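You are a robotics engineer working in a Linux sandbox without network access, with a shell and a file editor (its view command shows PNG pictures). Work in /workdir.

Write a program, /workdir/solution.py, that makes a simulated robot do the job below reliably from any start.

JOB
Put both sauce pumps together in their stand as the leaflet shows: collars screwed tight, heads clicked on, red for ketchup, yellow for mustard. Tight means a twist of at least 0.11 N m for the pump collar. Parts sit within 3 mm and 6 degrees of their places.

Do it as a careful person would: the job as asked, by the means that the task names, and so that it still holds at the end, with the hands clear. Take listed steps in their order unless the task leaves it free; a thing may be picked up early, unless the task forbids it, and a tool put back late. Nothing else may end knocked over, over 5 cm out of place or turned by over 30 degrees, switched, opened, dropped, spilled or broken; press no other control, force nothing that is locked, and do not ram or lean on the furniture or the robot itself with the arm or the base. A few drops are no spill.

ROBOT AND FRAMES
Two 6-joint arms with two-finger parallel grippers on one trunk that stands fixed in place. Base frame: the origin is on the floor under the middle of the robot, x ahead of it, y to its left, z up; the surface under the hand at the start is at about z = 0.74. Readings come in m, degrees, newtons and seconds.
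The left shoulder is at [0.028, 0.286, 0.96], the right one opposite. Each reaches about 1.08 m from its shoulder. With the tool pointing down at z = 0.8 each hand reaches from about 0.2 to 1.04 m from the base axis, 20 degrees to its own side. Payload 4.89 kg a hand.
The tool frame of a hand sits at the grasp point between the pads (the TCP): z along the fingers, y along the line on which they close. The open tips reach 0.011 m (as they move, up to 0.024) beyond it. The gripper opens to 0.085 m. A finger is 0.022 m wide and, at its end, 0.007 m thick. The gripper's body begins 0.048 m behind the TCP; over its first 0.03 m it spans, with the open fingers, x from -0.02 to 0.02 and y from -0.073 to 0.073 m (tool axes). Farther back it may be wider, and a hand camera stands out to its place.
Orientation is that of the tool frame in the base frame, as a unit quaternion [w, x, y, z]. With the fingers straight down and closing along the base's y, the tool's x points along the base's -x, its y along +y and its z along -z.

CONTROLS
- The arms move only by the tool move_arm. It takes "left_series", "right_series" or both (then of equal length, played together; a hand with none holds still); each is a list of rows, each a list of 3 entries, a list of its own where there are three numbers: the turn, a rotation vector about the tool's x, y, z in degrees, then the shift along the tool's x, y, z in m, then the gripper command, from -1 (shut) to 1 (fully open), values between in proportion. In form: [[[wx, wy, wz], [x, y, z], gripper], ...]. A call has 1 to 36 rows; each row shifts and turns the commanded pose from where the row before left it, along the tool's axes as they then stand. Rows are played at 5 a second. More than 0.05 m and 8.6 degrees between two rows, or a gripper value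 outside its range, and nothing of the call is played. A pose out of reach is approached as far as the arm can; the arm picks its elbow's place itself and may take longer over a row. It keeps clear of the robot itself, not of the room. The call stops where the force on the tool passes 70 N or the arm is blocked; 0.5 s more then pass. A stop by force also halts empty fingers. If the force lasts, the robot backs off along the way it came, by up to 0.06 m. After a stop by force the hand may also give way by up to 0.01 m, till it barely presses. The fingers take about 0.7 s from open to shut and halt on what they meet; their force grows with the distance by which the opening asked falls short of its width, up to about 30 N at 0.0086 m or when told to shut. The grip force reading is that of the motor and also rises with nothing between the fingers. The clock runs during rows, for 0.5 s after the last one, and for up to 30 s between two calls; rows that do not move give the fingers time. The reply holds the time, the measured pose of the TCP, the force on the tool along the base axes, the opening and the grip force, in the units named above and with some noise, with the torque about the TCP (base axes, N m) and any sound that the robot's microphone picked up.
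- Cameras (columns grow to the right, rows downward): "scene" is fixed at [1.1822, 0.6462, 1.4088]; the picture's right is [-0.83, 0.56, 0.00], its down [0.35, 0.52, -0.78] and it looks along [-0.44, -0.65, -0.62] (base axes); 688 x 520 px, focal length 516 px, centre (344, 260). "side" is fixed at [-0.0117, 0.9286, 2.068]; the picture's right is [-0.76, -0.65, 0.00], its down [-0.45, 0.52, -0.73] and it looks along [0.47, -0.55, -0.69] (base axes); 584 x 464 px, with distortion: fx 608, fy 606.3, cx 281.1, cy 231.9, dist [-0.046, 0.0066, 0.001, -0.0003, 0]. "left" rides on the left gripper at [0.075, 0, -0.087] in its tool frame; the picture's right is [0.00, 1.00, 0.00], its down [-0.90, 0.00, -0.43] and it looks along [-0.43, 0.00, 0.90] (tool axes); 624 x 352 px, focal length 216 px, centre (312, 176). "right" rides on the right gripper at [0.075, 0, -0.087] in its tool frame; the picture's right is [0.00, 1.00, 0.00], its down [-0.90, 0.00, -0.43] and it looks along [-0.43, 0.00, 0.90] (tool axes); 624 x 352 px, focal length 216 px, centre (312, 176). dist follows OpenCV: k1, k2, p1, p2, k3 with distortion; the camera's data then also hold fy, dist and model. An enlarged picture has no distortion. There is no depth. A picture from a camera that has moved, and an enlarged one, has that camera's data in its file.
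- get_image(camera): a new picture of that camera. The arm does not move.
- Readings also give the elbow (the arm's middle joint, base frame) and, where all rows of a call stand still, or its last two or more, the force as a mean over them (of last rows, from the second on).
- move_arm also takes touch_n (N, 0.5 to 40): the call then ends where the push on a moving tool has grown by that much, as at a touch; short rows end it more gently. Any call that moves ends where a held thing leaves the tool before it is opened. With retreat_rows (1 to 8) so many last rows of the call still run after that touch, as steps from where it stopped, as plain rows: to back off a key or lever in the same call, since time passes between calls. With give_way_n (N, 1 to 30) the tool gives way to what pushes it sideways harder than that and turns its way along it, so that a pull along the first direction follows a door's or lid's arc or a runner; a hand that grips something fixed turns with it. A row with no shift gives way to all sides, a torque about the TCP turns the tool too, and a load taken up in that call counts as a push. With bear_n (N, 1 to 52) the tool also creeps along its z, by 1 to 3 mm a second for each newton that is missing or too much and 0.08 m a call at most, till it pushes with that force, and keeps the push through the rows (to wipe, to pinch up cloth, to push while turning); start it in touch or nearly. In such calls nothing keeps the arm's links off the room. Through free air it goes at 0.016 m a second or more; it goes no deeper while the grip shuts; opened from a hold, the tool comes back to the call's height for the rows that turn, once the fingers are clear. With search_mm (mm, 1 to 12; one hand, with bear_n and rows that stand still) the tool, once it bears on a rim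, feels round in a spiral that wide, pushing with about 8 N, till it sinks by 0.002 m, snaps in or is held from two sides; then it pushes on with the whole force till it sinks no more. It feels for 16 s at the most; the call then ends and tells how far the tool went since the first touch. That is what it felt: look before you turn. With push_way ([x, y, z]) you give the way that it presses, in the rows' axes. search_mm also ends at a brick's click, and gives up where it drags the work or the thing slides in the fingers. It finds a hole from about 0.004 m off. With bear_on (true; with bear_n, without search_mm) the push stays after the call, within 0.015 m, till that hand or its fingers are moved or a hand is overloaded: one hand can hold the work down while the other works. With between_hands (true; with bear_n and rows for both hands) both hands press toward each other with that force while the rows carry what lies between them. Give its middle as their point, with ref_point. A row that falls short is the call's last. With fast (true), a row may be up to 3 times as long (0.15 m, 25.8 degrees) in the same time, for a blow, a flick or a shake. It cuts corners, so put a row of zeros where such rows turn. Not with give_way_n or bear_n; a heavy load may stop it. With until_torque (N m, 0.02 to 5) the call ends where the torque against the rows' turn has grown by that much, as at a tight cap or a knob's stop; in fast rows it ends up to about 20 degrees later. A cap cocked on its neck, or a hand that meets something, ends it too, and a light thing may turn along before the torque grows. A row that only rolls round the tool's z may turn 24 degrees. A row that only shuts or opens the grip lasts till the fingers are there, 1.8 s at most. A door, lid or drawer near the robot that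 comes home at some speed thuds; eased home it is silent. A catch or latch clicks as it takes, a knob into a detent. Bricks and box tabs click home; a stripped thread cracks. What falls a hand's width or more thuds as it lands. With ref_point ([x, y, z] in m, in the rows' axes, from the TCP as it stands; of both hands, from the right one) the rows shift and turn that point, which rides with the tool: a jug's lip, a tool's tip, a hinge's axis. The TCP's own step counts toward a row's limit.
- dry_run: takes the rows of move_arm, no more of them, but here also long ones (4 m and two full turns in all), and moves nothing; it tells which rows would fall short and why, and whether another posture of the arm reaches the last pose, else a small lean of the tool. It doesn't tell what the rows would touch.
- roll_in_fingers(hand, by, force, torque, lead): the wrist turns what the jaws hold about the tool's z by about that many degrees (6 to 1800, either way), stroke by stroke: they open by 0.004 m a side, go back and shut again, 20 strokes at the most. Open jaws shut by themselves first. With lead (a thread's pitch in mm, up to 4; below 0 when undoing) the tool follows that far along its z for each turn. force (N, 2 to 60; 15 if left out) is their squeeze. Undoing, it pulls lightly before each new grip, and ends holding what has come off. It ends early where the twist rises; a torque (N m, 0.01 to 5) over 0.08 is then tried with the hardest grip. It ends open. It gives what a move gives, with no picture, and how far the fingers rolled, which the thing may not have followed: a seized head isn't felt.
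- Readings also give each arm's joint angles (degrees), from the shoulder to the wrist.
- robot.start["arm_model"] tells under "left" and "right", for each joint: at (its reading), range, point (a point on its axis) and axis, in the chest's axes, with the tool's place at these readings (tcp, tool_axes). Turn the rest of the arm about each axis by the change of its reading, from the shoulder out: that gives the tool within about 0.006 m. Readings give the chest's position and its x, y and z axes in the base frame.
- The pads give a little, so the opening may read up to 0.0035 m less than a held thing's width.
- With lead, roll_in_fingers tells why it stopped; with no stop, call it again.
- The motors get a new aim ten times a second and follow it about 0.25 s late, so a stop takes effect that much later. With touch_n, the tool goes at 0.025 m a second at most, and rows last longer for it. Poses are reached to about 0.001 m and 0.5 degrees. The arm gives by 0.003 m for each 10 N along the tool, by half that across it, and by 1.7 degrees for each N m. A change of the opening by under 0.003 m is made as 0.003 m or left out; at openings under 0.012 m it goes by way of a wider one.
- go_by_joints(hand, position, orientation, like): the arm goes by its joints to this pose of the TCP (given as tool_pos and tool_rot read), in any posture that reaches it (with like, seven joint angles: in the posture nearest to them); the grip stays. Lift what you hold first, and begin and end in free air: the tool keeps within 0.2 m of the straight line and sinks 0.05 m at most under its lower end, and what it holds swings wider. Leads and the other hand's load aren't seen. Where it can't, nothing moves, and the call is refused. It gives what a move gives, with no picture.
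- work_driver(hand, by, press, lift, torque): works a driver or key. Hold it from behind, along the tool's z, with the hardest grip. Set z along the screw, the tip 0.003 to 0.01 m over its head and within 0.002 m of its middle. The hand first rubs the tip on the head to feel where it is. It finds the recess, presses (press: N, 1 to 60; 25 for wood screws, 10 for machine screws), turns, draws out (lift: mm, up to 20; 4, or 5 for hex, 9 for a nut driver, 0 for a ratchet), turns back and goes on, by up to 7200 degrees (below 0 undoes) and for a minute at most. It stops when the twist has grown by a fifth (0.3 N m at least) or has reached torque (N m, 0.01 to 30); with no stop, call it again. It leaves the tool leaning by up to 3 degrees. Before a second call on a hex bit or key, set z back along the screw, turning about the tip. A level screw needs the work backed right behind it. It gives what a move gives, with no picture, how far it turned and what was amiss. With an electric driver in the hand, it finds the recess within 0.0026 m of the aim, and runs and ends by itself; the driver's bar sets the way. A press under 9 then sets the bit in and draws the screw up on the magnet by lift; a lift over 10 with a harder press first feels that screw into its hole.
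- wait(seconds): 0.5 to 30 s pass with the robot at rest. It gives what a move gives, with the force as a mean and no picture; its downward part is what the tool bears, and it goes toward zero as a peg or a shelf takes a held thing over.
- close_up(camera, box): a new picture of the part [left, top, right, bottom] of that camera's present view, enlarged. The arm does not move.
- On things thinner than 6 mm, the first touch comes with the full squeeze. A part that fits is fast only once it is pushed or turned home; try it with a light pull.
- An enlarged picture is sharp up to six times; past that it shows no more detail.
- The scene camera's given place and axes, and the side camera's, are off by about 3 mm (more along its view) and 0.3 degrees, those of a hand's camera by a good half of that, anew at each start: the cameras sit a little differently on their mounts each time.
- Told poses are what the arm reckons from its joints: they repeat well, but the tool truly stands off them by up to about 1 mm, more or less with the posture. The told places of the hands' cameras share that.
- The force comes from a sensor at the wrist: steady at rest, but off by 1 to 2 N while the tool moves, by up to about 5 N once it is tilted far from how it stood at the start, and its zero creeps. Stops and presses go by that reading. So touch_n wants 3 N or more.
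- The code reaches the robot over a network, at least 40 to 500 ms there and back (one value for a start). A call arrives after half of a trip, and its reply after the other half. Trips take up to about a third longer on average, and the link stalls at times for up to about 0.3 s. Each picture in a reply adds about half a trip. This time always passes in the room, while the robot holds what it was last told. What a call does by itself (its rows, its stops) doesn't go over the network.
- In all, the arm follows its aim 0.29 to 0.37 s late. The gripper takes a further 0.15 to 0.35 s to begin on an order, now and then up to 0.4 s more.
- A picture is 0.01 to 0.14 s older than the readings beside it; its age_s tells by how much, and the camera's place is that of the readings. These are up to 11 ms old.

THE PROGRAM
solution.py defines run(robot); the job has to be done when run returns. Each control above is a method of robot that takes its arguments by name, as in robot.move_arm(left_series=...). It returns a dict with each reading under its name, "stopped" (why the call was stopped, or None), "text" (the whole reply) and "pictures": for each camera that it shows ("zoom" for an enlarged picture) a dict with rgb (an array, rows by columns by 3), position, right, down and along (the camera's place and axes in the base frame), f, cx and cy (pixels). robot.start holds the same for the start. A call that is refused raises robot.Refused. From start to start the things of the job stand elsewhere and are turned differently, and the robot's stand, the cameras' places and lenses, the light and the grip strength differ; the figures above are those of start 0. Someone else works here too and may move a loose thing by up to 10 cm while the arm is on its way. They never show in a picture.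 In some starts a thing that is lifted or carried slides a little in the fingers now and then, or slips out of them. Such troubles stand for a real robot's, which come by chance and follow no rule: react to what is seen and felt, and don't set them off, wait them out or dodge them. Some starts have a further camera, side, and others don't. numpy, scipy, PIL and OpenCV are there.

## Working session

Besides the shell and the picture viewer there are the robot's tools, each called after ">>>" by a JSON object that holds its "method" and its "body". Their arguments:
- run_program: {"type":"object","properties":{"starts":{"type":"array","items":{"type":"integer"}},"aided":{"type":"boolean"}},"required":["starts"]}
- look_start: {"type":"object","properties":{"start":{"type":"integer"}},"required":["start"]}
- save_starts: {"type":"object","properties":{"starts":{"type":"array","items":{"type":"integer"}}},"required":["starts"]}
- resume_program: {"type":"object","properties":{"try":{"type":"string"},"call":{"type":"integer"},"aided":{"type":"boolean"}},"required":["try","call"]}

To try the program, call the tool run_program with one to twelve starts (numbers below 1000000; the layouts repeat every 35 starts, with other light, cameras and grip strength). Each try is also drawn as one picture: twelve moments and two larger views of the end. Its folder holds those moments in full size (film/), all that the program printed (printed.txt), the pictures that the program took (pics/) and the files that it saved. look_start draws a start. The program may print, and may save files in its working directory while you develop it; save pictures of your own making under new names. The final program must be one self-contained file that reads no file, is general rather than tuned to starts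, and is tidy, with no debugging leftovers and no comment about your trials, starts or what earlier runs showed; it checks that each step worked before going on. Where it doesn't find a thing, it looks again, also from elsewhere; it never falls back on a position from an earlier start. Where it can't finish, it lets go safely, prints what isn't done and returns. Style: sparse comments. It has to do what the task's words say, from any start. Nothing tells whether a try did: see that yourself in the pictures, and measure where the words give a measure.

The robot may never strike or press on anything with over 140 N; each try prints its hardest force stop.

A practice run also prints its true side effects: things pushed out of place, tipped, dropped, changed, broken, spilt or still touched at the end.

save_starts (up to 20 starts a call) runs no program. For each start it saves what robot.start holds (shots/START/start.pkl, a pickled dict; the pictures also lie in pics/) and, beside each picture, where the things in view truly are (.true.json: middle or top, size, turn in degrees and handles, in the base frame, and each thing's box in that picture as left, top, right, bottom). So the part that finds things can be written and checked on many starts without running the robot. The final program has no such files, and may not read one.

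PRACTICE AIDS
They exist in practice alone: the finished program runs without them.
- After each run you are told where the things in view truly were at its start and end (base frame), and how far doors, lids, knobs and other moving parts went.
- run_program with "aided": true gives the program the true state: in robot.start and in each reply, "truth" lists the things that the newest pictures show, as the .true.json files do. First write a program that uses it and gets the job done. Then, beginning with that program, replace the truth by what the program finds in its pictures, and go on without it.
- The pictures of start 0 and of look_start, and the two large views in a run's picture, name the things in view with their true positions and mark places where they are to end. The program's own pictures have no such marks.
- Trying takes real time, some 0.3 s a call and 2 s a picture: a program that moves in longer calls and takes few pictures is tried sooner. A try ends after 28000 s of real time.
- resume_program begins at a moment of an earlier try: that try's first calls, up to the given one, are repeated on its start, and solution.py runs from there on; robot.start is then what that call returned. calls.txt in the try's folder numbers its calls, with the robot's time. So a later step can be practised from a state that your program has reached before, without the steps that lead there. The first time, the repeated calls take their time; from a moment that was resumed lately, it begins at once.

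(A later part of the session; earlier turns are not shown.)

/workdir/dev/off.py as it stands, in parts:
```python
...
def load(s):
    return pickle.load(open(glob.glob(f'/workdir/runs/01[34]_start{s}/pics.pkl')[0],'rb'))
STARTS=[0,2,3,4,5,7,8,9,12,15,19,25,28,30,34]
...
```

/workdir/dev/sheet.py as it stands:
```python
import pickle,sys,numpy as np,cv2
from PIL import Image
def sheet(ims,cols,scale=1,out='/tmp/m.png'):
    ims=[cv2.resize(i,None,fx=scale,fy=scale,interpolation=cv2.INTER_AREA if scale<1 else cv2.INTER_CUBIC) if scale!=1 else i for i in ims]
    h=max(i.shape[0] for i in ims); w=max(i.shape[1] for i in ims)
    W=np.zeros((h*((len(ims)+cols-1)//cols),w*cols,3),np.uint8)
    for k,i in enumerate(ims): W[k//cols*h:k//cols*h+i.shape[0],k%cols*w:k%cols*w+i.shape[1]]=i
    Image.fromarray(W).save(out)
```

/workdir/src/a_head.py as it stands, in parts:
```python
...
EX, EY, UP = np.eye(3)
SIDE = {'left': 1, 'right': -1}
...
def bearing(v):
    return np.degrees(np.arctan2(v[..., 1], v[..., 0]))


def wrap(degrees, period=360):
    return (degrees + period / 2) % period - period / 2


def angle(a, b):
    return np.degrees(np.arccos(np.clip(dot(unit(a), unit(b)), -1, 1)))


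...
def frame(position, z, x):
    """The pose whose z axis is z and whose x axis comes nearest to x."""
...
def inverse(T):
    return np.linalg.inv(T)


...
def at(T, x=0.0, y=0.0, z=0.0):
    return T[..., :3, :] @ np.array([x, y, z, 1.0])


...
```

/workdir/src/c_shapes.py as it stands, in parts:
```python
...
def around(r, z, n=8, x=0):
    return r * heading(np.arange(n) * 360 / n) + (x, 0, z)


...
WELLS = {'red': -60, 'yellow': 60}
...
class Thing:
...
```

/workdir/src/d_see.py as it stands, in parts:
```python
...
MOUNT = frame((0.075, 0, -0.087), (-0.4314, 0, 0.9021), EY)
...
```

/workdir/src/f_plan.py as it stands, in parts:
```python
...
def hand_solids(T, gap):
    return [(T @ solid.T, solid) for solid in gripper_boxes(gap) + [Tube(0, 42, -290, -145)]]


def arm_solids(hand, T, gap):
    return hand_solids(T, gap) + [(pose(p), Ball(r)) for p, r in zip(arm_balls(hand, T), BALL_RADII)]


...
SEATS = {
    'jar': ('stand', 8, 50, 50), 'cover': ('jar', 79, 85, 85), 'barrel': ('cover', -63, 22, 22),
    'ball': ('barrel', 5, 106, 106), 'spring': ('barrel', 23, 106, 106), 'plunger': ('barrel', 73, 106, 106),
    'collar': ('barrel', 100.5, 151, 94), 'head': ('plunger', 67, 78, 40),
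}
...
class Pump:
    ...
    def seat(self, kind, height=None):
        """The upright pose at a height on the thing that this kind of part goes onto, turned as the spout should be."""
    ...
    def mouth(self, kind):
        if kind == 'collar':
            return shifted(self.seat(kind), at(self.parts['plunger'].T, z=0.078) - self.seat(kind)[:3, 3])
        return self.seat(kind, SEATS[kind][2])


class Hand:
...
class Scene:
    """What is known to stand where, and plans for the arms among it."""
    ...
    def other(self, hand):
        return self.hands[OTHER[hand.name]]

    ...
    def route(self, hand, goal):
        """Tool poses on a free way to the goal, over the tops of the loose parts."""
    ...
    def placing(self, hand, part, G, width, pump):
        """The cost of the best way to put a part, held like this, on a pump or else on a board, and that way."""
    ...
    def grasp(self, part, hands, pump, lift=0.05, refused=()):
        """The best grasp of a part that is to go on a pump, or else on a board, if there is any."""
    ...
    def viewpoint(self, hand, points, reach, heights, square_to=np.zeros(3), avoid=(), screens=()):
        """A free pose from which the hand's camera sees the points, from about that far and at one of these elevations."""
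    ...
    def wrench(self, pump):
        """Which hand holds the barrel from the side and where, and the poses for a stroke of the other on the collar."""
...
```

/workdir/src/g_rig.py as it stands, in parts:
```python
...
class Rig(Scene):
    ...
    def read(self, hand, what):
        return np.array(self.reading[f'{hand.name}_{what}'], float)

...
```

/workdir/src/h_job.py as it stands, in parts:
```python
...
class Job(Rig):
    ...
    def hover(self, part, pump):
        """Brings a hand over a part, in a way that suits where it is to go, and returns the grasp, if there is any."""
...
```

```bash
cd /workdir; cat src/d_see.py; cat dev/debug.py dev/build.py dev/off.py dev/tplan.py dev/t7.py dev/resume.py; ls; ls runs 2>/dev/null | tail -30
```

```text
# ---------------------------------------------------------------- seeing

MOUNT = frame((0.075, 0, -0.087), (-0.4314, 0, 0.9021), EY)


class View:
    """A hand camera's picture, with the camera's pose, the tool's pose and the picture's gradient tensor."""

    def __init__(self, picture, mount_error, gap):
        self.rgb = np.asarray(picture['rgb'], np.float32)
        camera = self.camera(picture)
        self.eye, self.axes, self.tool = at(camera, *mount_error), camera[:3, :3].T, camera @ inverse(MOUNT)
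        self.hand = [(self.tool @ box.T, box) for box in finger_boxes(gap)]
        self.f, self.centre = picture['f'], np.array([picture['cx'], picture['cy']]) - 0.5
        self.size = np.array(self.rgb.shape[1::-1])
        smooth = cv2.GaussianBlur(self.rgb, (0, 0), 0.8)
        gx, gy = (cv2.Scharr(smooth, -1, dx, 1 - dx) / 32 for dx in (1, 0))
        self.tensor = np.dstack([(gx * gx).mean(2), (gx * gy).mean(2), (gy * gy).mean(2)])
        self.noise = 1.5 + 2.5 * np.sqrt(np.percentile(self.tensor[..., 0] + self.tensor[..., 2], 40))

    @staticmethod
    def camera(picture):
        return frame(picture['position'], picture['along'], np.array(picture['right']))

    def project(self, points):
        local = (points - self.eye) @ self.axes.T
        depth = np.maximum(local[..., 2], 1e-6)
        return self.centre + self.f * local[..., :2] / depth[..., None], depth

    def shows(self, uv, margin=2):
        return np.all((uv > margin) & (uv < self.size - 1 - margin), -1)

    def hidden(self, points, solids, slack):
        return blocked(points, self.eye, solids, slack)


def blocked(points, eye, solids, slack):
    out = np.zeros(len(points), bool)
    if len(points):
        middle = points.mean(0)
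        spread, way = np.linalg.norm(points - middle, axis=1).max(), eye - middle
        for T, solid in solids:
            off = T[:3, 3] - middle
            if np.linalg.norm(off - way * np.clip(off @ way / (way @ way), 0, 1)) < spread + solid.reach:
                out |= solid.blocks((points - T[:3, 3]) @ T[:3, :3], (eye - points) @ T[:3, :3], slack)
    return out


def sample(image, uv):
    uv = np.asarray(uv, np.float32)
    return cv2.remap(image, uv[..., 0], uv[..., 1], cv2.INTER_LINEAR, borderMode=cv2.BORDER_REPLICATE)


def contour(thing, view, others=(), stride=1):
    """The visible edge samples of a thing: points, pixels, picture normals, pixels per metre and weights."""
    rows = thing.shape.edges[::stride]
    points, tangents, radius = apply(thing.T, rows[:, :3]), rows[:, 3:6] @ thing.T[:3, :3].T, rows[:, 6:7]
    ray = view.eye - points
    square = ray - tangents * dot(ray, tangents)[:, None]
    lean = np.abs(radius) / np.maximum(np.linalg.norm(square, axis=1, keepdims=True), 1e-9)
    points = points + radius * np.sqrt(np.maximum(1 - lean ** 2, 0)) * unit(np.cross(tangents, ray))
    points = points + np.abs(radius) * np.minimum(lean, 1) * unit(square)
    uv, depth = view.project(points)
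    facing = np.linalg.norm(np.cross(tangents, unit(ray)), axis=1)
    keep = view.shows(uv) & (lean[:, 0] < 0.9) & (facing > 0.15)
    if thing.kind not in ('spring', 'ball'):
        keep[keep] = ~view.hidden(points[keep], thing.solids(), 0.0007)
    keep[keep] = ~view.hidden(points[keep], others, 0.0003)
    keep[keep] = ~view.hidden(points[keep], view.hand, -0.0008)
    points, uv, depth = points[keep], uv[keep], depth[keep]
    across = np.cross(points - view.eye, tangents[keep])
    across /= np.linalg.norm(across @ view.axes[:2].T, axis=1, keepdims=True) + 1e-12
    return points, uv, across @ view.axes[:2].T, across * (view.f / depth)[:, None], rows[keep, 7] * facing[keep]


class Evidence:
    """The picture edges near a thing's outline in some views, as a function of a small move of the thing."""
    PEAKS = 5

    def __init__(self, thing, views, others, span, stride=1):
        self.middle = thing.middle
        parts = [self.gather(thing, view, others, span, stride) for view in views]
        parts = [p for p in parts if p] or [(np.zeros((1, 6)), *np.zeros((2, 1, self.PEAKS)), np.zeros(1))]
        self.slope, self.where, self.strength, self.weight = (np.concatenate(p).astype(np.float32) for p in zip(*parts))
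        self.seen = self.weight.sum() * stride / thing.shape.edges[:, 7].sum()

    def gather(self, thing, view, others, span, stride):
        if not view.shows(view.project(self.middle)[0], -0.1 * view.f / np.linalg.norm(self.middle - view.eye)):
            return None
        points, uv, normal, gain, weight = contour(thing, view, others, stride)
        if len(points) < 3:
            return None
        n = int(span * np.linalg.norm(gain, axis=1).mean()) + 4
        steps = np.arange(-n, n + 1)
        t = sample(view.tensor, uv[:, None] + steps[:, None] * normal[:, None])
        nx, ny = normal.T[..., None]
        energy = np.maximum(t[..., 0] * nx * nx + 2 * t[..., 1] * nx * ny + t[..., 2] * ny * ny, 0)
        aligned = (energy / (t[..., 0] + t[..., 2] + 1e-6)) ** 4
        size = np.sqrt(energy)
        a, b, c = size[:, :-2], size[:, 1:-1], size[:, 2:]
        nearby = cv2.dilate(size.astype(np.float32), np.ones((1, 7)))
        strength = (aligned * energy / (energy + view.noise ** 2 + 0.1 * nearby ** 2))[:, 1:-1] * ((b >= a) & (b > c))
        where = steps[1:-1] + np.clip(0.5 * (a - c) / (a - 2 * b + c - 1e-9), -0.5, 0.5)
        best = np.argsort(-strength, 1)[:, :self.PEAKS]
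        slope = np.hstack([gain, np.cross(points - self.middle, gain) * np.pi / 180])
        return slope, np.take_along_axis(where, best, 1), np.take_along_axis(strength, best, 1), weight

    def tolerance(self, blur):
        return np.hypot(0.7, blur * np.linalg.norm(self.slope[:, :3], axis=1))[:, None]

    def scores(self, moves, blur):
        off = (self.where - (moves.astype(np.float32) @ self.slope.T)[..., None]) / self.tolerance(blur)
        return (self.strength * np.exp(-0.5 * off * off)).max(-1) @ self.weight / (self.weight.sum() + 1e-9)

    def climb(self, move, blur, centre, spread):
        """One reweighted least squares step, with a normal prior on the move."""
        tolerance = self.tolerance(blur)
        pull = self.strength * np.exp(-0.5 * ((self.where - (self.slope @ move)[:, None]) / tolerance) ** 2)
        mass = (pull ** 2).sum(1) + 1e-9
        aim = (pull ** 2 * self.where).sum(1) / mass
        weight = 0.1 * self.weight * pull.max(1) / tolerance[:, 0] ** 2
        A = self.slope @ spread
        step = np.linalg.solve(A.T @ (A * weight[:, None]) + np.eye(A.shape[1]), A.T @ (weight * (aim - self.slope @ centre)))
        return centre + spread @ step


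def freedom(shift, turn, axes=np.eye(3)):
    """How far a pose may be off, as a matrix: metres along and degrees about some axes."""
    out = np.zeros((6, 6))
    out[:3, :3], out[3:, 3:] = axes * np.asarray(shift), axes * np.asarray(turn)
    return out


def fit(thing, views, spread, others=(), tries=200, stride=1, rounds=3):
    """Moves the thing to where its edges agree best with the pictures, and scores it there."""
    rng = np.random.default_rng(0)
    size = np.linalg.norm(thing.shape.edges[:, :3] - (0, 0, thing.shape.height / 2), axis=1).mean()
    span = np.linalg.norm(spread[:3], axis=1).max() + 0.5 * size * np.radians(np.linalg.norm(spread[3:], axis=1).max())
    centre = np.zeros(6)
    for k in range(rounds):
        seen = Evidence(thing, views, others, 2 * span, stride)
        blur = max(0.25 * span, 0.0001)
        starts = [np.zeros(6)]
        if tries and k == 0:
            moves = rng.normal(size=(tries, 6)) * rng.uniform(0.3, 1.2, (tries, 1)) @ spread.T
            starts += list(moves[np.argsort(-seen.scores(moves, blur))[:4]])
        for i, move in enumerate(starts):
            for b in np.geomspace(blur, 0.0001, 7):
                move = seen.climb(move, b, centre, spread)
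            starts[i] = move
        move = starts[np.argmax(seen.scores(np.array(starts), 0.0002))]
        thing.T = shifted(turned(thing.T, seen.middle, move[3:]), move[:3])
        centre, span = centre - move, min(span, 0.002)
    thing.score, thing.seen = float(seen.scores(move[None], 0.0003)[0]), seen.seen
    return thing


def mount_error(picture, gap):
    """Where the camera sits off its told place, in its own axes, from the look of the open fingers."""
    view = View(picture, np.zeros(3), gap)
    view.hand = []
    fingers = Thing('pads', view.tool, shape=pads(gap))
    fit(fingers, [view], freedom((0.0015, 0.0015, 0.004), 0, view.axes.T), tries=1500)
    return view.axes @ (view.tool - fingers.T)[:3, 3], fingers.score




import os, pickle, time, traceback
np.set_printoptions(precision=1, suppress=True, linewidth=200, sign=' ')
_D = {'n': 0, 'truth': [], 'log': open('log.txt', 'w'), 'pics': 0, 't0': time.process_time()}
_N = {'sauce jar': 'jar', 'steel jar cover': 'cover', 'pump barrel': 'barrel', 'valve ball': 'ball', 'pump spring': 'spring', 'pump plunger': 'plunger',
      'pump collar': 'collar', 'red pump head': 'head', 'yellow pump head': 'head', 'sauce pump stand': 'stand'}


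def _log(*a):
    print(*a, file=_D['log'], flush=True)


def _err(thing):
    c = thing.middle if thing.kind != 'head' else at(thing.T, 0.0155, 0, 0.011)
    tr = [t for t in _D['truth'] if _N.get(t['name']) == thing.kind]
    if not tr:
        return ''
    t = min(tr, key=lambda t: np.linalg.norm(c - t['centre']))
    return f" TRUE err {(c - t['centre']) * 1000} tilt {t['tilt']}"


def _overlay(view, things, others):
    im = np.ascontiguousarray(view.rgb.astype(np.uint8))
    for t in things:
        for u, v in contour(t, view, others)[1]:
            cv2.circle(im, (int(round(u)), int(round(v))), 1, (255, 0, 255), -1)
    return im


def _save(name, im):
    os.makedirs('ov', exist_ok=True)
    _D['n'] += 1
    cv2.imwrite(f"ov/{_D['n']:03d}_{name}.jpg", im[..., ::-1], [cv2.IMWRITE_JPEG_QUALITY, 88])
    return _D['n']


def debug(what, *a):
    if what == 'start':
        robot = a[0]
        class Spy:
            Refused = robot.Refused
            start = robot.start
            def __getattr__(self, name):
                def call(**k):
                    r = getattr(robot, name)(**k)
                    _D['calls'] = _D.get('calls', 0) + 1
                    if r.get('truth'):
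                        _D['truth'] = r['truth'] + [t for t in _D['truth'] if name == 'close_up' and _D.get('last') == 'close_up' and not any(
                            o['name'] == t['name'] and np.linalg.norm(np.subtract(o['centre'], t['centre'])) < 0.004 for o in r['truth'])]
                    _D['last'] = name
                    return r
                return call
        return Spy()
    if what == 'note':
        _log(' ', a[0])
        if a[0].startswith('==='):
            _log(f"   call {_D.get('calls')} cpu {time.process_time() - _D['t0']:.0f}")
            if len(a) > 1:
                job = a[1]
                os.makedirs('state', exist_ok=True)
                pickle.dump({'things': [(t.kind, t.T, t.colour, t.score) for t in job.things],
                             'pumps': [{k: job.things.index(p) for k, p in q.parts.items()} for q in job.pumps],
                             'hands': {n: {k: v for k, v in vars(h).items() if k != 'held'} for n, h in job.hands.items()}}, open(f"state/{_D.get('calls')}.pkl", 'wb'))
    elif what == 'play':
        job, paths, options, r = a
        job.reading = r
        extra = [l for l in r['text'].split('\n') if l and not l.startswith(('left_', 'right_', 'chest', 'time_s', 'left joints', 'right joints', 'stopped'))]
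        if r['stopped'] or extra or any(not close(job.tool(h), P[-1], 0.0025, 1.5) and len(P) <= 36 for h, P in paths.items()):
            h = next(iter(paths))
            _log(f"    [{_D.get('calls')} t{r['time_s']}] {h.name} at {job.tool(h)[:3, 3] * 1000} F {job.read(h, 'force')} gap {job.read(h, 'finger_gap') * 1000:.1f} {options} {(r['stopped'] or '')[:70]} {extra}")
    elif what == 'view':
        a[2].call = _D.get('calls')
        a[2].name = a[1].name
    elif what == 'fit':
        job, tag, views, thing, before, others, *score = a
        n = _save(f'{tag}_{thing.kind}', np.hstack([_overlay(v, [thing], others) for v in views]))
        os.makedirs('fits', exist_ok=True)
        pickle.dump({'tag': tag, 'kind': thing.kind, 'T': thing.T, 'before': before, 'things': [(t.kind, t.T, t.colour) for t in job.things], 'truth': _D['truth'],
                     'views': [(v.call, v.name, v.eye, job.hands[v.name].gap, job.hands[v.name].mount_error) for v in views]}, open(f'fits/{n:03d}.pkl', 'wb'))
        old = Thing(thing.kind, before)
        _log(f"    #{n} {tag} {thing.kind} s{thing.score:.2f} seen {thing.seen:.2f}" + (f' judged {score[0]:.2f}' if score else '') +
             f" moved {(thing.middle - old.middle) * 1000} {angle(thing.axis, old.axis):.1f}d tilt {angle(thing.axis, UP):.1f}" + _err(thing))
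    elif what == 'survey':
        job, views = a
        ims = [cv2.resize(_overlay(v, job.things, job.others()), None, fx=0.6, fy=0.6, interpolation=cv2.INTER_AREA) for v in views]
        n = _save('survey', np.vstack([np.hstack(ims[i:i + 4]) for i in range(0, 16, 4)]))
        _log(f'  #{n} survey ' + '; '.join(f'{t.kind[:6]} {t.score:.2f}' + (f' t{angle(t.axis, UP):.0f}' if t.axis[2] < 0.998 else '') for t in job.things))
    elif what == 'grasp':
        job, part, g = a
        G = inverse(part.T) @ g.T
        _log(f"    grasp {g.hand.name} {part.kind} at {part.middle * 1000} tilt {angle(part.axis, UP):.0f} lean {angle(g.T[:3, 2], -UP):.0f}/{angle(G[:3, 2], -UP):.0f} low {finger_low(G, g.width) * 1000:.1f} open {g.opening * 1000:.0f}")
    elif what == 'trouble':
        _log(f"  TROUBLE [{_D.get('calls')} t{a[0].reading['time_s']}] {type(a[1]).__name__}: {a[1]}")
import glob,re,sys,py_compile
src=''.join(open(f).read().rstrip('\n')+'\n\n\n' if i else open(f).read().rstrip('\n')+'\n\n\n' for i,f in enumerate(sorted(glob.glob('/workdir/src/[a-y]_*.py'))))
src=re.sub(r'\n{4,}','\n\n\n',src).rstrip('\n')+'\n'
if 'final' in sys.argv:
    src=''.join(l for l in src.splitlines(True) if not re.match(r'\s*(debug\(|self\.tried)',l))
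else:
    src=src.replace('job = Job(robot)',"job = Job(debug('start', robot))").replace("debug('note', f'=== {kind} {pump.colour}')","debug('note', f'=== {kind} {pump.colour}', self)")
    src+=open('/workdir/dev/debug.py').read()
    for a in sys.argv[1:]: src+='\n'+open(a).read()
open('/workdir/solution.py','w').write(src); py_compile.compile('/workdir/solution.py',doraise=True); print(len(src.splitlines()),'lines')
import pickle,glob,sys,time,os
sys.path.insert(0,'/workdir/dev'); sys.path.insert(0,'/workdir')
from sheet import sheet
for _f in sorted(glob.glob('/workdir/src/[a-y]_*.py')): exec(compile(open(_f).read(),_f,'exec'))
np.set_printoptions(precision=2,suppress=True,linewidth=170)
NAMES={'sauce jar':'jar','steel jar cover':'cover','pump barrel':'barrel','valve ball':'ball','pump spring':'spring','pump plunger':'plunger','pump collar':'collar','red pump head':'head','yellow pump head':'head','sauce pump stand':'stand'}
def load(s):
    return pickle.load(open(glob.glob(f'/workdir/runs/01[34]_start{s}/pics.pkl')[0],'rb'))
STARTS=[0,2,3,4,5,7,8,9,12,15,19,25,28,30,34]
def tool_of(state,h):
    w,x,y,z=state[h+'_tool_rot']; T=pose(state[h+'_tool_pos']); T[:3,:3]=Rotation.from_quat([x,y,z,w]).as_matrix(); return T
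def truths(P):
    out=[]
    for p in P:
        for t in p.get('truth') or []:
            if not any(o['name']==t['name'] and np.linalg.norm(np.subtract(o['centre'],t['centre']))<0.004 for o in out): out.append(t)
    return out
def overlay(view,things,scale=1,others=(),crop=None,col=(255,0,255)):
    im=view.rgb.astype(np.uint8); o=np.zeros(2)
    if crop is not None:
        uv,d=view.project(crop[0]); r=int(crop[1]*view.f/d)
        o=np.round(uv-r); 
        im=cv2.warpAffine(im,np.array([[1,0,-o[0]],[0,1,-o[1]]],float),(2*r,2*r)); scale=crop[2]/(2*r)
    im=cv2.resize(im,None,fx=scale,fy=scale,interpolation=cv2.INTER_CUBIC)
    for t in things:
        for u,v in (contour(t,view,others)[1]-o+0.5)*scale-0.5: cv2.circle(im,(int(round(u)),int(round(v))),0 if scale<1.2 else 1,col,-1)
    return im
def residuals(t,views,groups,others=()):
    """median signed residual (mm, along 'outward' from the given ref) per edge group"""
    out=[]
    for g in groups:
        tt=Thing(t.kind,t.T,shape=Shape(t.shape.solids,[g],t.shape.height/MM))
        r=[]
        for v in views:
            pts,uv,nrm,gain,w=contour(tt,v,others)
            if len(pts)<3: continue
            E=Evidence(tt,[v],others,0.0015)
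            if len(E.weight)!=len(pts): continue
            k=np.argmax(E.strength*np.exp(-0.5*(E.where/np.linalg.norm(gain,axis=1)[:,None]/0.0008)**2),1); i=np.arange(len(k))
            r.append(np.c_[apply(inverse(t.T),pts),gain@t.T[:3,:3],E.where[i,k],E.strength[i,k]])
        out.append(np.vstack(r) if r else np.zeros((0,8)))
    return out
def views_of(P,tags=('survey',)):
    cal={p['hand']:mount_error(p,0.0852)[0] for p in P if p['tag']=='open'}
    out=[]
    for p in P:
        if p['tag'] in tags:
            v=View(p,cal[p['hand']],p['state'][p['hand']+'_finger_gap']); v.tag=p['tag']; v.name=p['hand']; out.append(v)
    return out
def from_truth(t):
    k=NAMES.get(t['name'])
    if k is None: return None
    c=np.array(t['centre']); H=SHAPES[k].height
    return k,c,t['tilt'],t['yaw']
def regress(r,circ=True):
    r=r[r[:,7]>0.3]
    if len(r)<10: return None
    rad=unit(r[:,:3]*(1,1,0)); A=np.c_[dot(r[:,3:6],rad),r[:,5]]*1e-3; b=r[:,6]; w=r[:,7]/np.linalg.norm(r[:,3:6],axis=1)*1000
    x=np.zeros(2)
    for i in range(8):
        e=(b-A@x)*1000/np.linalg.norm(r[:,3:6],axis=1); ww=w/(1+(e/0.3)**2)
        x=np.linalg.solve(A.T@(A*ww[:,None]**2)+np.eye(2)*1e-1,A.T@(b*ww**2))
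    return x,np.median(np.abs(e)),len(r)

import json
from PIL import Image
def fitrec(run,n):
    d=f'/workdir/runs/{run}/'; R=pickle.load(open(d+f'fits/{n:03d}.pkl','rb')); V=[]
    for call,name,eye,gap,me in R['views']:
        p=picture_of(run,call)
        v=View(p,me,gap); v.raw_eye=v.eye; v.eye=eye; v.name=name; V.append(v)
    for v in V: v.hand=v.hand+[s for o in V if o is not v for s in hand_solids(o.tool,0.06)[8:]]
    things=[Thing(k,T,c) for k,T,c in R['things']]
    me=min([t for t in things if t.kind==R['kind']],key=lambda t:np.linalg.norm(t.T-R['T']))
    R.update(V=V,thing=Thing(R['kind'],R['T']),others=solids_of([t for t in things if t is not me]),all=things)
    return R

def picture_of(run,call):
    d=f'/workdir/runs/{run}/'
    k=[int(l.split()[0]) for l in open(d+'calls.txt') if 'close_up' in l].index(call)
    f=sorted(glob.glob(d+'pics/*_zoom.json'),key=lambda f:int(os.path.basename(f).split('_')[0]))[k]
    p=json.load(open(f)); p['rgb']=np.array(Image.open(f[:-4]+'png').convert('RGB')); return p

def scene_of(run,call=None):
    fs=sorted(glob.glob(f'/workdir/runs/{run}/state/*.pkl'),key=lambda f:int(os.path.basename(f)[:-4]))
    S=pickle.load(open(fs[-1] if call is None else f'/workdir/runs/{run}/state/{call}.pkl','rb'))
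    hands={}
    for n,d in S['hands'].items():
        hands[n]=Hand(n,d['aim']); vars(hands[n]).update(d)
    sc=Scene(hands); sc.things=[Thing(*t[:3]) for t in S['things']]
    sc.pumps=[Pump(c) for c in WELLS]
    for p,d in zip(sc.pumps,S['pumps']): p.parts={k:sc.things[i] for k,i in d.items()}
    return sc
exec(open('/workdir/dev/off.py').read())
from multiprocessing import Pool
def one(s):
    F=[Thing(k,T,c) for k,T,c in pickle.load(open(f'/tmp/found{s}.pkl','rb'))]
    hands={h:Hand(h,frame((0.6,0.35*SIDE[h],1.05),-UP,-EX)) for h in SIDE}
    sc=Scene(hands); sc.things=F; stand=[t for t in F if t.kind=='stand'][0]
    pumps=[Pump(c) for c in WELLS]; out=[]
    for p in pumps: p.parts['stand']=stand
    for kind in SEATS:
        for p in pumps:
            loose=[t for t in F if t.kind==kind and all(t is not q.parts.get(kind) for q in pumps)]
            board=[t for t in F if t.kind==('left board' if p.colour=='red' else 'right board')][0]
            part=min(loose,key=lambda t:np.linalg.norm(t.middle-board.middle))
            t0=time.time()
            cost,g=sc.grasp(part,list(hands.values()),lambda h,G,w:sc.placing(h,part,G,w,p)[0])
            m=f'{kind[:4]}'
            if g is None: out.append(m+f' NONE tilt {angle(part.axis,UP):.0f} at {part.middle*1000}'); part.T=p.seat(kind); p.parts[kind]=part; continue
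            h=g.hand; G=inverse(part.T)@g.T; pc,pl=sc.placing(h,part,G,g.width,p); t1=time.time()
            m+=f' {h.name[0]} c{cost:.1f}+{pc:.1f} t{angle(part.axis,UP):.0f} l{angle(g.T[:3,2],-UP):.0f}/{angle(G[:3,2],-UP):.0f} d{pl.drop*1000:.0f} {t1-t0:.1f}s'
            try:
                o=sc.other(h); mouth=p.mouth(kind)[:3,3]
                pts=mouth+np.vstack([around(0.012,z) for z in (0.002,0.02)])
                own=unit(at(pl.hover@MOUNT)-mouth)
                av=[x for T in (g.T,g.hover,pl.hover,pl.final,pl.away) for x in arm_solids(h.name,T,0.085)]
                W=sc.viewpoint(o,pts,0.27,(25,38),lambda b:3*(b@own)**2,av,hand_solids(pl.hover,g.width)); t2=time.time()
                n=len(sc.route(o,W)); o.aim=W
                h.gap=g.opening; n2=len(sc.route(h,g.hover)); h.aim=g.lifted; h.gap=g.width; h.held=part; h.hold=G
                n3=len(sc.route(h,pl.hover))
                m+=f' w{angle(at(W@MOUNT)-mouth,own):.0f} {t2-t1:.1f}s r{n},{n2},{n3} {time.time()-t2:.1f}s'
            except Trouble as e: m+=' TROUBLE '+str(e)
            h.aim=pl.away; h.held=None; h.gap=pl.opening
            part.T=p.seat(kind); p.parts[kind]=part; out.append(m)
    return f'START {s}\n  '+'\n  '.join(' | '.join(out[i:i+2]) for i in range(0,16,2))
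if __name__=='__main__':
    S=[int(a) for a in sys.argv[1:]] or STARTS
    with Pool(2) as p:
        for m in p.imap(one,S): print(m)
exec(open('/workdir/dev/off.py').read())
from multiprocessing import Pool
def one(s):
    P=load(s); TR=[x for x in map(from_truth,truths(P)) if x]; V=views_of(P); t0=time.time()
    se=Search(V,(0.44,-0.64),(1.12,0.64)); known=[]; msg=[]
    for kind,n in (('left board',1),('right board',1),('stand',1),('leaflet',1),('jar',2),('cover',2),('head',2),('barrel',2),('collar',2),('plunger',2),('spring',2),('ball',2)):
        t1=time.time(); F=se.find(kind,n,known,lambda t:t.score>0.2); known+=F; m=f'{kind[:6]}:'; bad=len(F)<n
        for t in F:
            c=t.middle if kind!='head' else at(t.T,0.0155,0,0.011)
            tr=[x for x in TR if x[0]==kind]
            x=min(tr,key=lambda x:np.linalg.norm(x[1]-c)) if tr else None
            if x and (np.linalg.norm(x[1]-c)<0.1 or kind!='head'):
                e=np.linalg.norm(c-x[1])*1000; dt=abs(angle(t.axis,UP)-x[2])
                m+=f' {t.score:.2f}'+(f' y{wrap(bearing(t.T[:3,0])-x[3]):.0f}' if kind=='stand' else '')
                if e>(3.5 if kind!='head' else 7) or (dt>4 and kind!='ball'): m+=f'[e={(c-x[1])*1000} tilt {angle(t.axis,UP):.0f}/{x[2]}]'
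            else: m+=f' {t.score:.2f}'+(f'{t.colour[0]}' if kind=='head' else '')+(f' {t.T[:2,3]*1000} {bearing(t.T[:3,0]):.0f}' if kind=='leaflet' else '')
        rest=[t for t in se.tried if all(np.linalg.norm(t.middle-f.middle)>0.03 for f in F)]
        if bad: m+=' MISSING'
        if rest and (bad or 'board' not in kind): b=max(rest,key=lambda t:t.score); m+=f' ({b.score:.2f})'
        msg.append(m)
    pickle.dump([(t.kind,t.T,t.colour) for t in known],open(f'/tmp/found{s}.pkl','wb'))
    return f'START {s} {time.time()-t0:.0f}s '+'; '.join(msg)
if __name__=='__main__':
    S=[int(a) for a in sys.argv[1:]] or STARTS
    with Pool(2) as p:
        for m in p.imap(one,S): print(m)
import sys,subprocess,pickle,base64
run,call,body=sys.argv[1:4]
state=base64.b64encode(open(f'/workdir/runs/{run}/state/{call}.pkl','rb').read())
open('/tmp/_res.py','w').write(f'''
import base64
def run(robot):
    S=pickle.loads(base64.b64decode({state!r}))
    spy=debug('start',robot)
    start=dict(robot.start); start['pictures']={{n:robot.get_image(camera=n)['pictures'][n] for n in SIDE}}
    spy.start=start
    job=Job(spy)
    for n,d in S['hands'].items():
        vars(job.hands[n]).update({{k:v for k,v in d.items() if k in ('aim','gap','grip','mount_error','calm')}})
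    job.things=[Thing(*t[:3]) for t in S['things']]
    for t,s in zip(job.things,S['things']): t.score=s[3] if len(s)>3 else 0.4
    for p,d in zip(job.pumps,S['pumps']): p.parts={{k:job.things[i] for k,i in d.items()}}
    resumed(job,robot)

'''+open(body).read())
subprocess.run(['python3','/workdir/dev/build.py','/tmp/_res.py'])
__pycache__
bak
dev
pics
runs
shots
solution.py
src
start0
tr.py
013_start8
014_start12
014_start15
014_start19
014_start2
014_start25
014_start28
014_start3
014_start34
014_start4
014_start5
014_start7
014_start9
015_start3
016_start0
016_start3
016_start30
016_start9
017_start0
017_start3
017_start9
018_start0
018_start1
018_start2
018_start3
018_start4
018_start5
019_start4
020_start1
021_start2
```

```bash
cd /workdir; export OMP_NUM_THREADS=1 OPENBLAS_NUM_THREADS=1; sed -i 's/lambda t:t.score>0.2/lambda t:True/' dev/t7.py; time python3 dev/t7.py 2>&1 | cut -c1-420
```

```text
START 0 15s left b: 0.45; right : 0.53; stand: 0.42 y-0 (0.06); leafle: 0.49 [1018.62 -109.19] 2 (0.02); jar: 0.62 0.48; cover: 0.58 0.58 (0.15); head: 0.66y 0.49 (0.05); barrel: 0.41 0.40 (0.25); collar: 0.51 0.41 (0.06); plunge: 0.54 0.45 (0.26); spring: 0.38 0.28 (0.13); ball: 0.60 0.48 (0.06)
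START 2 16s left b: 0.38; right : 0.49; stand: 0.39 y-0 (0.05); leafle: 0.45 [958.98 -87.13] -2 (0.02); jar: 0.63 0.48; cover: 0.52 0.48 (0.12); head: 0.64y 0.43 (0.07); barrel: 0.48 0.38 (0.26); collar: 0.46 0.43 (0.15); plunge: 0.42 0.34 (0.27); spring: 0.30 0.26 (0.09); ball: 0.45 0.38 (0.04)
START 3 15s left b: 0.44; right : 0.54; stand: 0.38 y-1 (0.05); leafle: 0.48 [1028.04   25.53] -1 (0.02); jar: 0.67 0.60; cover: 0.62 0.56 (0.11); head: 0.62y 0.48 (0.06); barrel: 0.58 0.43; collar: 0.56 0.50 (0.15); plunge: 0.53 0.43; spring: 0.49 0.34 (0.12); ball: 0.71 0.55 (0.05)
START 4 15s left b: 0.48; right : 0.52; stand: 0.44 y0 (0.06); leafle: 0.48 [1012.07   25.53] -2 (0.02); jar: 0.65 0.61 (0.13); cover: 0.58 0.57 (0.15); head: 0.71y 0.53 (0.06); barrel: 0.42 0.34 (0.27); collar: 0.48 0.44 (0.18); plunge: 0.51 0.41 (0.29); spring: 0.37 0.33 (0.05); ball: 0.53 0.47 (0.04)
START 5 15s left b: 0.46; right : 0.48; stand: 0.38 y0 (0.06); leafle: 0.48 [ 975.47 -104.66] -1 (0.02); jar: 0.56 0.54; cover: 0.59 0.53 (0.17); head: 0.51 0.39y (0.06); barrel: 0.41 0.37 (0.28); collar: 0.52 0.50 (0.18); plunge: 0.45 0.40; spring: 0.32 0.31 (0.11); ball: 0.73 0.39 (0.04)
START 7 15s left b: 0.46; right : 0.53; stand: 0.42 y-0 (0.05); leafle: 0.45 [961.17 -16.35] -1 (0.02); jar: 0.69 0.62; cover: 0.62 0.56 (0.22); head: 0.66y 0.46[e=[ 1.61  0.79 -0.99] tilt 22/29] (0.08); barrel: 0.54 0.43 (0.27); collar: 0.48 0.45 (0.09); plunge: 0.50 0.36 (0.31); spring: 0.35 0.33 (0.11); ball: 0.65 0.53 (0.04)
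START 8 15s left b: 0.51; right : 0.51; stand: 0.33 y-1 (0.05); leafle: 0.46 [966.96  48.34] 3 (0.01); jar: 0.56 0.52 (0.13); cover: 0.57 0.55 (0.14); head: 0.60y 0.54; barrel: 0.45 0.41 (0.22); collar: 0.45 0.43 (0.12); plunge: 0.44 0.40 (0.20); spring: 0.42 0.34 (0.08); ball: 0.51 0.47 (0.03)
START 9 15s left b: 0.48; right : 0.53; stand: 0.37 y0 (0.05); leafle: 0.48 [965.79  -9.02] 3 (0.02); jar: 0.66 0.57; cover: 0.62 0.52 (0.12); head: 0.58y 0.50 (0.06); barrel: 0.45 0.39 (0.29); collar: 0.54 0.46 (0.17); plunge: 0.53 0.39 (0.27); spring: 0.34 0.31 (0.09); ball: 0.53 0.48 (0.06)
START 12 15s left b: 0.48; right : 0.46; stand: 0.35 y-0 (0.05); leafle: 0.46 [1027.38   99.63] -2 (0.02); jar: 0.64 0.57 (0.12); cover: 0.60 0.44 (0.14); head: 0.52y 0.48 (0.06); barrel: 0.43 0.42 (0.22); collar: 0.50 0.47 (0.13); plunge: 0.42 0.42 (0.27); spring: 0.45 0.29 (0.13); ball: 0.69 0.48 (0.04)
START 15 16s left b: 0.45; right : 0.47; stand: 0.37 y0 (0.05); leafle: 0.43 [967.36 105.7 ] 3 (0.02); jar: 0.62 0.54 (0.12); cover: 0.58 0.52 (0.19); head: 0.62y 0.53 (0.06); barrel: 0.52 0.38 (0.26); collar: 0.47 0.40 (0.19); plunge: 0.47 0.47; spring: 0.38 0.30 (0.10); ball: 0.52 0.48 (0.06)
START 19 16s left b: 0.52; right : 0.52; stand: 0.37 y-1 (0.05); leafle: 0.45 [976.98 -62.46] 0 (0.02); jar: 0.64 0.58; cover: 0.61 0.56 (0.15); head: 0.61y 0.55 (0.05); barrel: 0.53 0.45[e=[ 3.28 -0.08 -2.69] tilt 86/87] (0.25); collar: 0.53 0.50 (0.18); plunge: 0.46 0.45 (0.25); spring: 0.36 0.29 (0.07); ball: 0.52 0.43 (0.05)
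START 25 16s left b: 0.43; right : 0.53; stand: 0.41 y-0 (0.05); leafle: 0.41 [960.51 -25.73] 1 (0.02); jar: 0.67 0.55 (0.12); cover: 0.54 0.51 (0.16); head: 0.63y 0.42[e=[-0.38 -0.06 -0.77] tilt 18/13] (0.06); barrel: 0.41 0.40 (0.30); collar: 0.50 0.48 (0.15); plunge: 0.45 0.42; spring: 0.54 0.29 (0.07); ball: 0.47 0.39 (0.06)
START 28 16s left b: 0.42; right : 0.50; stand: 0.38 y0 (0.05); leafle: 0.47 [980.72 161.19] 1 (0.05); jar: 0.68 0.51; cover: 0.51 0.47 (0.13); head: 0.68y 0.50 (0.07); barrel: 0.43 0.39 (0.25); collar: 0.50 0.43 (0.15); plunge: 0.51 0.43 (0.21); spring: 0.35 0.34 (0.10); ball: 0.72 0.40 (0.06)
START 30 16s left b: 0.45; right : 0.45; stand: 0.39 y-1 (0.05); leafle: 0.43 [570.67  41.86] 180 (0.02); jar: 0.64 0.57; cover: 0.59 0.46 (0.21); head: 0.56y 0.46 (0.05); barrel: 0.46 0.41 (0.25); collar: 0.51 0.49 (0.12); plunge: 0.55 0.33 (0.21); spring: 0.35 0.22 (0.07); ball: 0.53 0.31 (0.05)
START 34 16s left b: 0.46; right : 0.51; stand: 0.42 y-0 (0.07); leafle: 0.45 [ 967.06 -107.35] 2 (0.02); jar: 0.62 0.51 (0.12); cover: 0.53 0.42 (0.14); head: 0.68y 0.43 (0.09); barrel: 0.43 0.32 (0.31); collar: 0.55 0.47 (0.07); plunge: 0.40 0.40 (0.23); spring: 0.36 0.31 (0.12); ball: 0.51 0.50 (0.04)
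real	2m7.531s
user	3m52.082s
sys	0m4.614s
```

```bash
cd /workdir; export OMP_NUM_THREADS=1 OPENBLAS_NUM_THREADS=1; cat > dev/tplan.py <<'EOF'
exec(open('/workdir/dev/off.py').read())
from multiprocessing import Pool
def one(s):
    F=[Thing(k,T,c) for k,T,c in pickle.load(open(f'/tmp/found{s}.pkl','rb'))]
    hands={h:Hand(h,frame((0.6,0.35*SIDE[h],1.05),-UP,-EX)) for h in SIDE}
    sc=Scene(hands); sc.things=F; stand=[t for t in F if t.kind=='stand'][0]
    pumps=[Pump(c) for c in WELLS]; out=[]
    for p in pumps: p.parts['stand']=stand
    for kind in SEATS:
        for p in pumps:
            loose=[t for t in F if t.kind==kind and all(t is not q.parts.get(kind) for q in pumps)]
            board=[t for t in F if t.kind==('left board' if p.colour=='red' else 'right board')][0]
            part=min(loose,key=lambda t:np.linalg.norm(t.middle-board.middle))
            t0=time.time()
            g=sc.grasp(part,list(hands.values()),p)
            m=f'{kind[:4]}'
            if g is None:
                m+=f' NONE tilt {angle(part.axis,UP):.0f} at {part.middle*1000} {time.time()-t0:.1f}s'; t0=time.time()
                g=sc.grasp(part,list(hands.values()),None)
                m+=f' transfer {g and (g.hand.name,g.width)} {time.time()-t0:.1f}s'
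                out.append(m); part.T=p.seat(kind); p.parts[kind]=part; continue
            h=g.hand; G=inverse(part.T)@g.T; pc,pl=sc.placing(h,part,G,g.width,p); t1=time.time()
            m+=f' {h.name[0]} c{pc:.1f} t{angle(part.axis,UP):.0f} l{angle(g.T[:3,2],-UP):.0f}/{angle(G[:3,2],-UP):.0f} d{pl.drop*1000:.0f} {t1-t0:.1f}s'
            try:
                o=sc.other(h); mouth=p.mouth(kind)[:3,3]
                pts=mouth+np.vstack([around(0.012,z) for z in (0.002,0.02)])
                own=at(pl.hover@MOUNT)-mouth
                av=[x for T in (g.T,g.hover,pl.hover,pl.final,pl.away) for x in arm_solids(h.name,T,0.085)]
                W=sc.viewpoint(o,pts,0.27,(25,38,55),own,av,hand_solids(pl.hover,g.width)); t2=time.time()
                n=len(sc.route(o,W)); o.aim=W
                h.gap=g.opening; n2=len(sc.route(h,g.hover)); h.aim=g.lifted; h.gap=g.width; h.held=part; h.hold=G
                n3=len(sc.route(h,pl.hover))
                m+=f' w{abs(wrap(bearing(at(W@MOUNT)-mouth)-bearing(own))):.0f} {t2-t1:.1f}s r{n},{n2},{n3} {time.time()-t2:.1f}s'
            except Trouble as e: m+=' TROUBLE '+str(e)
            h.aim=pl.away; h.held=None; h.gap=pl.opening
            part.T=p.seat(kind); p.parts[kind]=part
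            if kind=='collar':
                try: t0=time.time(); ho,hold,st=sc.wrench(p); m+=f' W {ho.name[0]} {len(st)*8-8} {time.time()-t0:.1f}s'
                except Trouble as e: m+=' TROUBLE '+str(e)
            out.append(m)
    return f'START {s}\n  '+'\n  '.join(' | '.join(out[i:i+2]) for i in range(0,16,2))
if __name__=='__main__':
    S=[int(a) for a in sys.argv[1:]] or STARTS
    with Pool(2) as p:
        for m in p.imap(one,S): print(m)
EOF
time python3 dev/tplan.py 0 8 15 3
```

```text
START 0
  jar l c0.0 t0 l0/0 d0 0.2s w64 0.0s r12,10,17 0.1s | jar r c0.0 t0 l0/0 d0 0.2s w61 0.0s r13,15,18 0.1s
  cove l c0.0 t1 l9/10 d0 0.2s w115 0.4s r8,13,11 0.1s | cove r c0.0 t0 l0/0 d0 0.2s w115 0.3s r6,8,12 0.1s
  barr l c0.0 t0 l0/0 d11 0.5s w115 0.0s r5,7,13 0.1s | barr r c0.0 t0 l0/0 d11 0.5s w115 0.0s r5,9,15 0.1s
  ball l c0.0 t0 l0/0 d101 0.9s w115 0.5s r7,15,15 0.1s | ball r c0.1 t0 l30/30 d96 0.8s w70 0.1s r7,16,25 0.1s
  spri l c0.0 t0 l0/0 d54 0.3s w115 0.0s r8,10,12 0.1s | spri r c0.1 t90 l25/65 d59 0.1s w120 0.0s r8,14,20 0.1s
  plun l c0.0 t0 l0/0 d0 0.7s w115 0.0s r11,14,10 0.1s | plun r c0.3 t95 l15/95 d7 0.7s w125 0.0s r11,20,24 0.1s
  coll l c0.0 t19 l19/0 d0 0.4s w135 0.5s r25,13,12 0.1s W r 240 0.3s | coll r c0.0 t0 l0/0 d0 0.3s w115 0.5s r7,13,13 0.1s W l 240 0.3s
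  head l c0.0 t0 l0/0 d0 0.4s w57 0.4s r8,11,13 0.1s | head r c0.1 t0 l0/0 d0 0.5s w58 0.5s r7,15,16 0.1s
START 8
  jar l c0.0 t1 l1/0 d0 0.2s w64 0.0s r13,9,15 0.1s | jar r c0.0 t9 l9/0 d0 0.2s w121 0.0s r9,15,17 0.1s
  cove l c0.0 t1 l1/0 d0 0.1s w115 0.3s r8,8,12 0.1s | cove r c0.0 t1 l1/0 d0 0.1s w115 0.3s r8,10,12 0.1s
  barr l c0.1 t84 l29/55 d39 0.3s w125 0.0s r5,14,24 0.1s | barr r c0.0 t0 l0/0 d11 0.3s w115 0.0s r10,10,14 0.1s
  ball l c0.0 t0 l0/0 d101 0.6s w115 0.5s r7,9,10 0.1s | ball r c0.0 t0 l0/0 d101 0.6s w115 0.5s r6,9,8 0.1s
  spri l c0.0 t90 l35/55 d63 0.2s w115 0.0s r5,16,24 0.1s | spri r c0.0 t0 l0/0 d54 0.4s w55 0.0s r8,8,9 0.1s
  plun l c0.0 t0 l0/0 d0 0.6s w115 0.0s r5,10,12 0.1s | plun r c0.0 t0 l0/0 d0 0.6s w115 0.0s r5,8,12 0.1s
  coll l c0.0 t0 l0/0 d0 0.2s w115 0.5s r7,10,13 0.1s W r 240 0.3s | coll r c0.0 t0 l0/0 d0 0.2s w135 0.5s r8,11,13 0.1s W r 240 0.3s
  head NONE tilt 81 at [778.8  477.95 754.82] 2.1s transfer ('left', np.float64(0.033600000000000005)) 0.4s | head r c0.1 t0 l0/0 d0 0.4s w126 0.5s r2,12,11 0.1s
START 15
  jar l c0.0 t0 l0/0 d0 0.1s w109 0.0s r13,9,15 0.1s | jar r c0.0 t9 l9/0 d0 0.2s w124 0.0s r7,13,16 0.1s
  cove l c0.0 t1 l1/0 d0 0.1s w115 0.2s r9,7,11 0.1s | cove r c0.0 t1 l1/0 d0 0.1s w130 0.3s r5,8,12 0.1s
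  barr l c0.0 t0 l0/0 d11 0.5s w115 0.0s r4,8,12 0.1s | barr r c0.0 t86 l41/45 d49 0.2s w110 0.0s r4,17,22 0.1s
  ball l c0.0 t0 l0/0 d101 0.5s w75 0.5s r7,12,12 0.1s | ball r c0.0 t0 l0/0 d101 0.9s w110 0.5s r6,14,9 0.1s
  spri l c0.1 t89 l14/75 d53 0.1s w105 0.0s r7,11,27 0.2s | spri r c0.0 t0 l15/15 d59 0.4s w110 0.0s r14,13,8 0.1s
  plun NONE tilt 94 at [700.6  203.73 747.37] 0.2s transfer ('left', np.float64(0.021)) 3.1s | plun r c0.0 t0 l0/0 d0 0.9s w110 0.0s r2,6,9 0.0s
  coll l c0.0 t0 l0/0 d0 0.4s w115 0.5s r6,12,17 0.1s W r 240 0.3s | coll r c0.0 t0 l0/0 d0 0.3s w50 0.4s r11,10,9 0.1s W l 240 0.4s
  head l c0.1 t0 l0/0 d0 0.4s w130 0.5s r6,25,19 0.1s | head r c0.5 t0 l0/0 d0 1.1s w52 0.1s r6,11,22 0.1s
START 3
  jar l c0.0 t10 l10/0 d0 0.3s w64 0.0s r13,12,17 0.1s | jar r c0.0 t9 l12/20 d0 0.2s w108 0.0s r7,14,16 0.1s
  cove l c0.0 t1 l1/0 d0 0.1s w115 0.3s r7,7,12 0.1s | cove r c0.0 t1 l1/0 d0 0.1s w115 0.2s r7,10,11 0.1s
  barr l c0.0 t0 l0/0 d11 0.4s w115 0.0s r7,8,13 0.1s | barr r c0.2 t87 l43/45 d44 0.4s w105 0.0s r8,23,27 0.3s
  ball l c0.0 t0 l0/0 d101 0.8s w115 0.5s r16,17,10 0.1s | ball r c0.0 t0 l10/10 d97 0.3s w115 0.2s r7,12,15 0.1s
  spri l c0.0 t90 l45/45 d63 0.1s w115 0.0s r6,20,25 0.1s | spri r c0.0 t0 l0/0 d54 0.3s w75 0.0s r6,10,12 0.1s
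  plun l c0.0 t0 l0/0 d0 0.7s w115 0.0s r7,8,10 0.1s | plun r c0.2 t95 l40/55 d6 0.3s w105 0.0s r8,13,26 0.2s
  coll l c0.0 t0 l0/0 d0 0.3s w135 0.5s r12,14,10 0.1s W r 240 0.4s | coll r c0.0 t0 l0/0 d0 0.3s w35 0.4s r11,11,22 0.1s W l 240 0.3s
  head l c0.0 t18 l18/0 d0 0.5s w72 0.5s r11,16,14 0.1s | head r c0.5 t22 l22/0 d0 0.9s w55 0.4s r6,11,24 0.1s
real	0m26.940s
user	0m48.305s
sys	0m2.144s
```

```bash
cd /workdir; python3 dev/build.py; python3 -m pyflakes solution.py 2>&1 | head
```

```text
1945 lines
python3.13: No module named pyflakes
```

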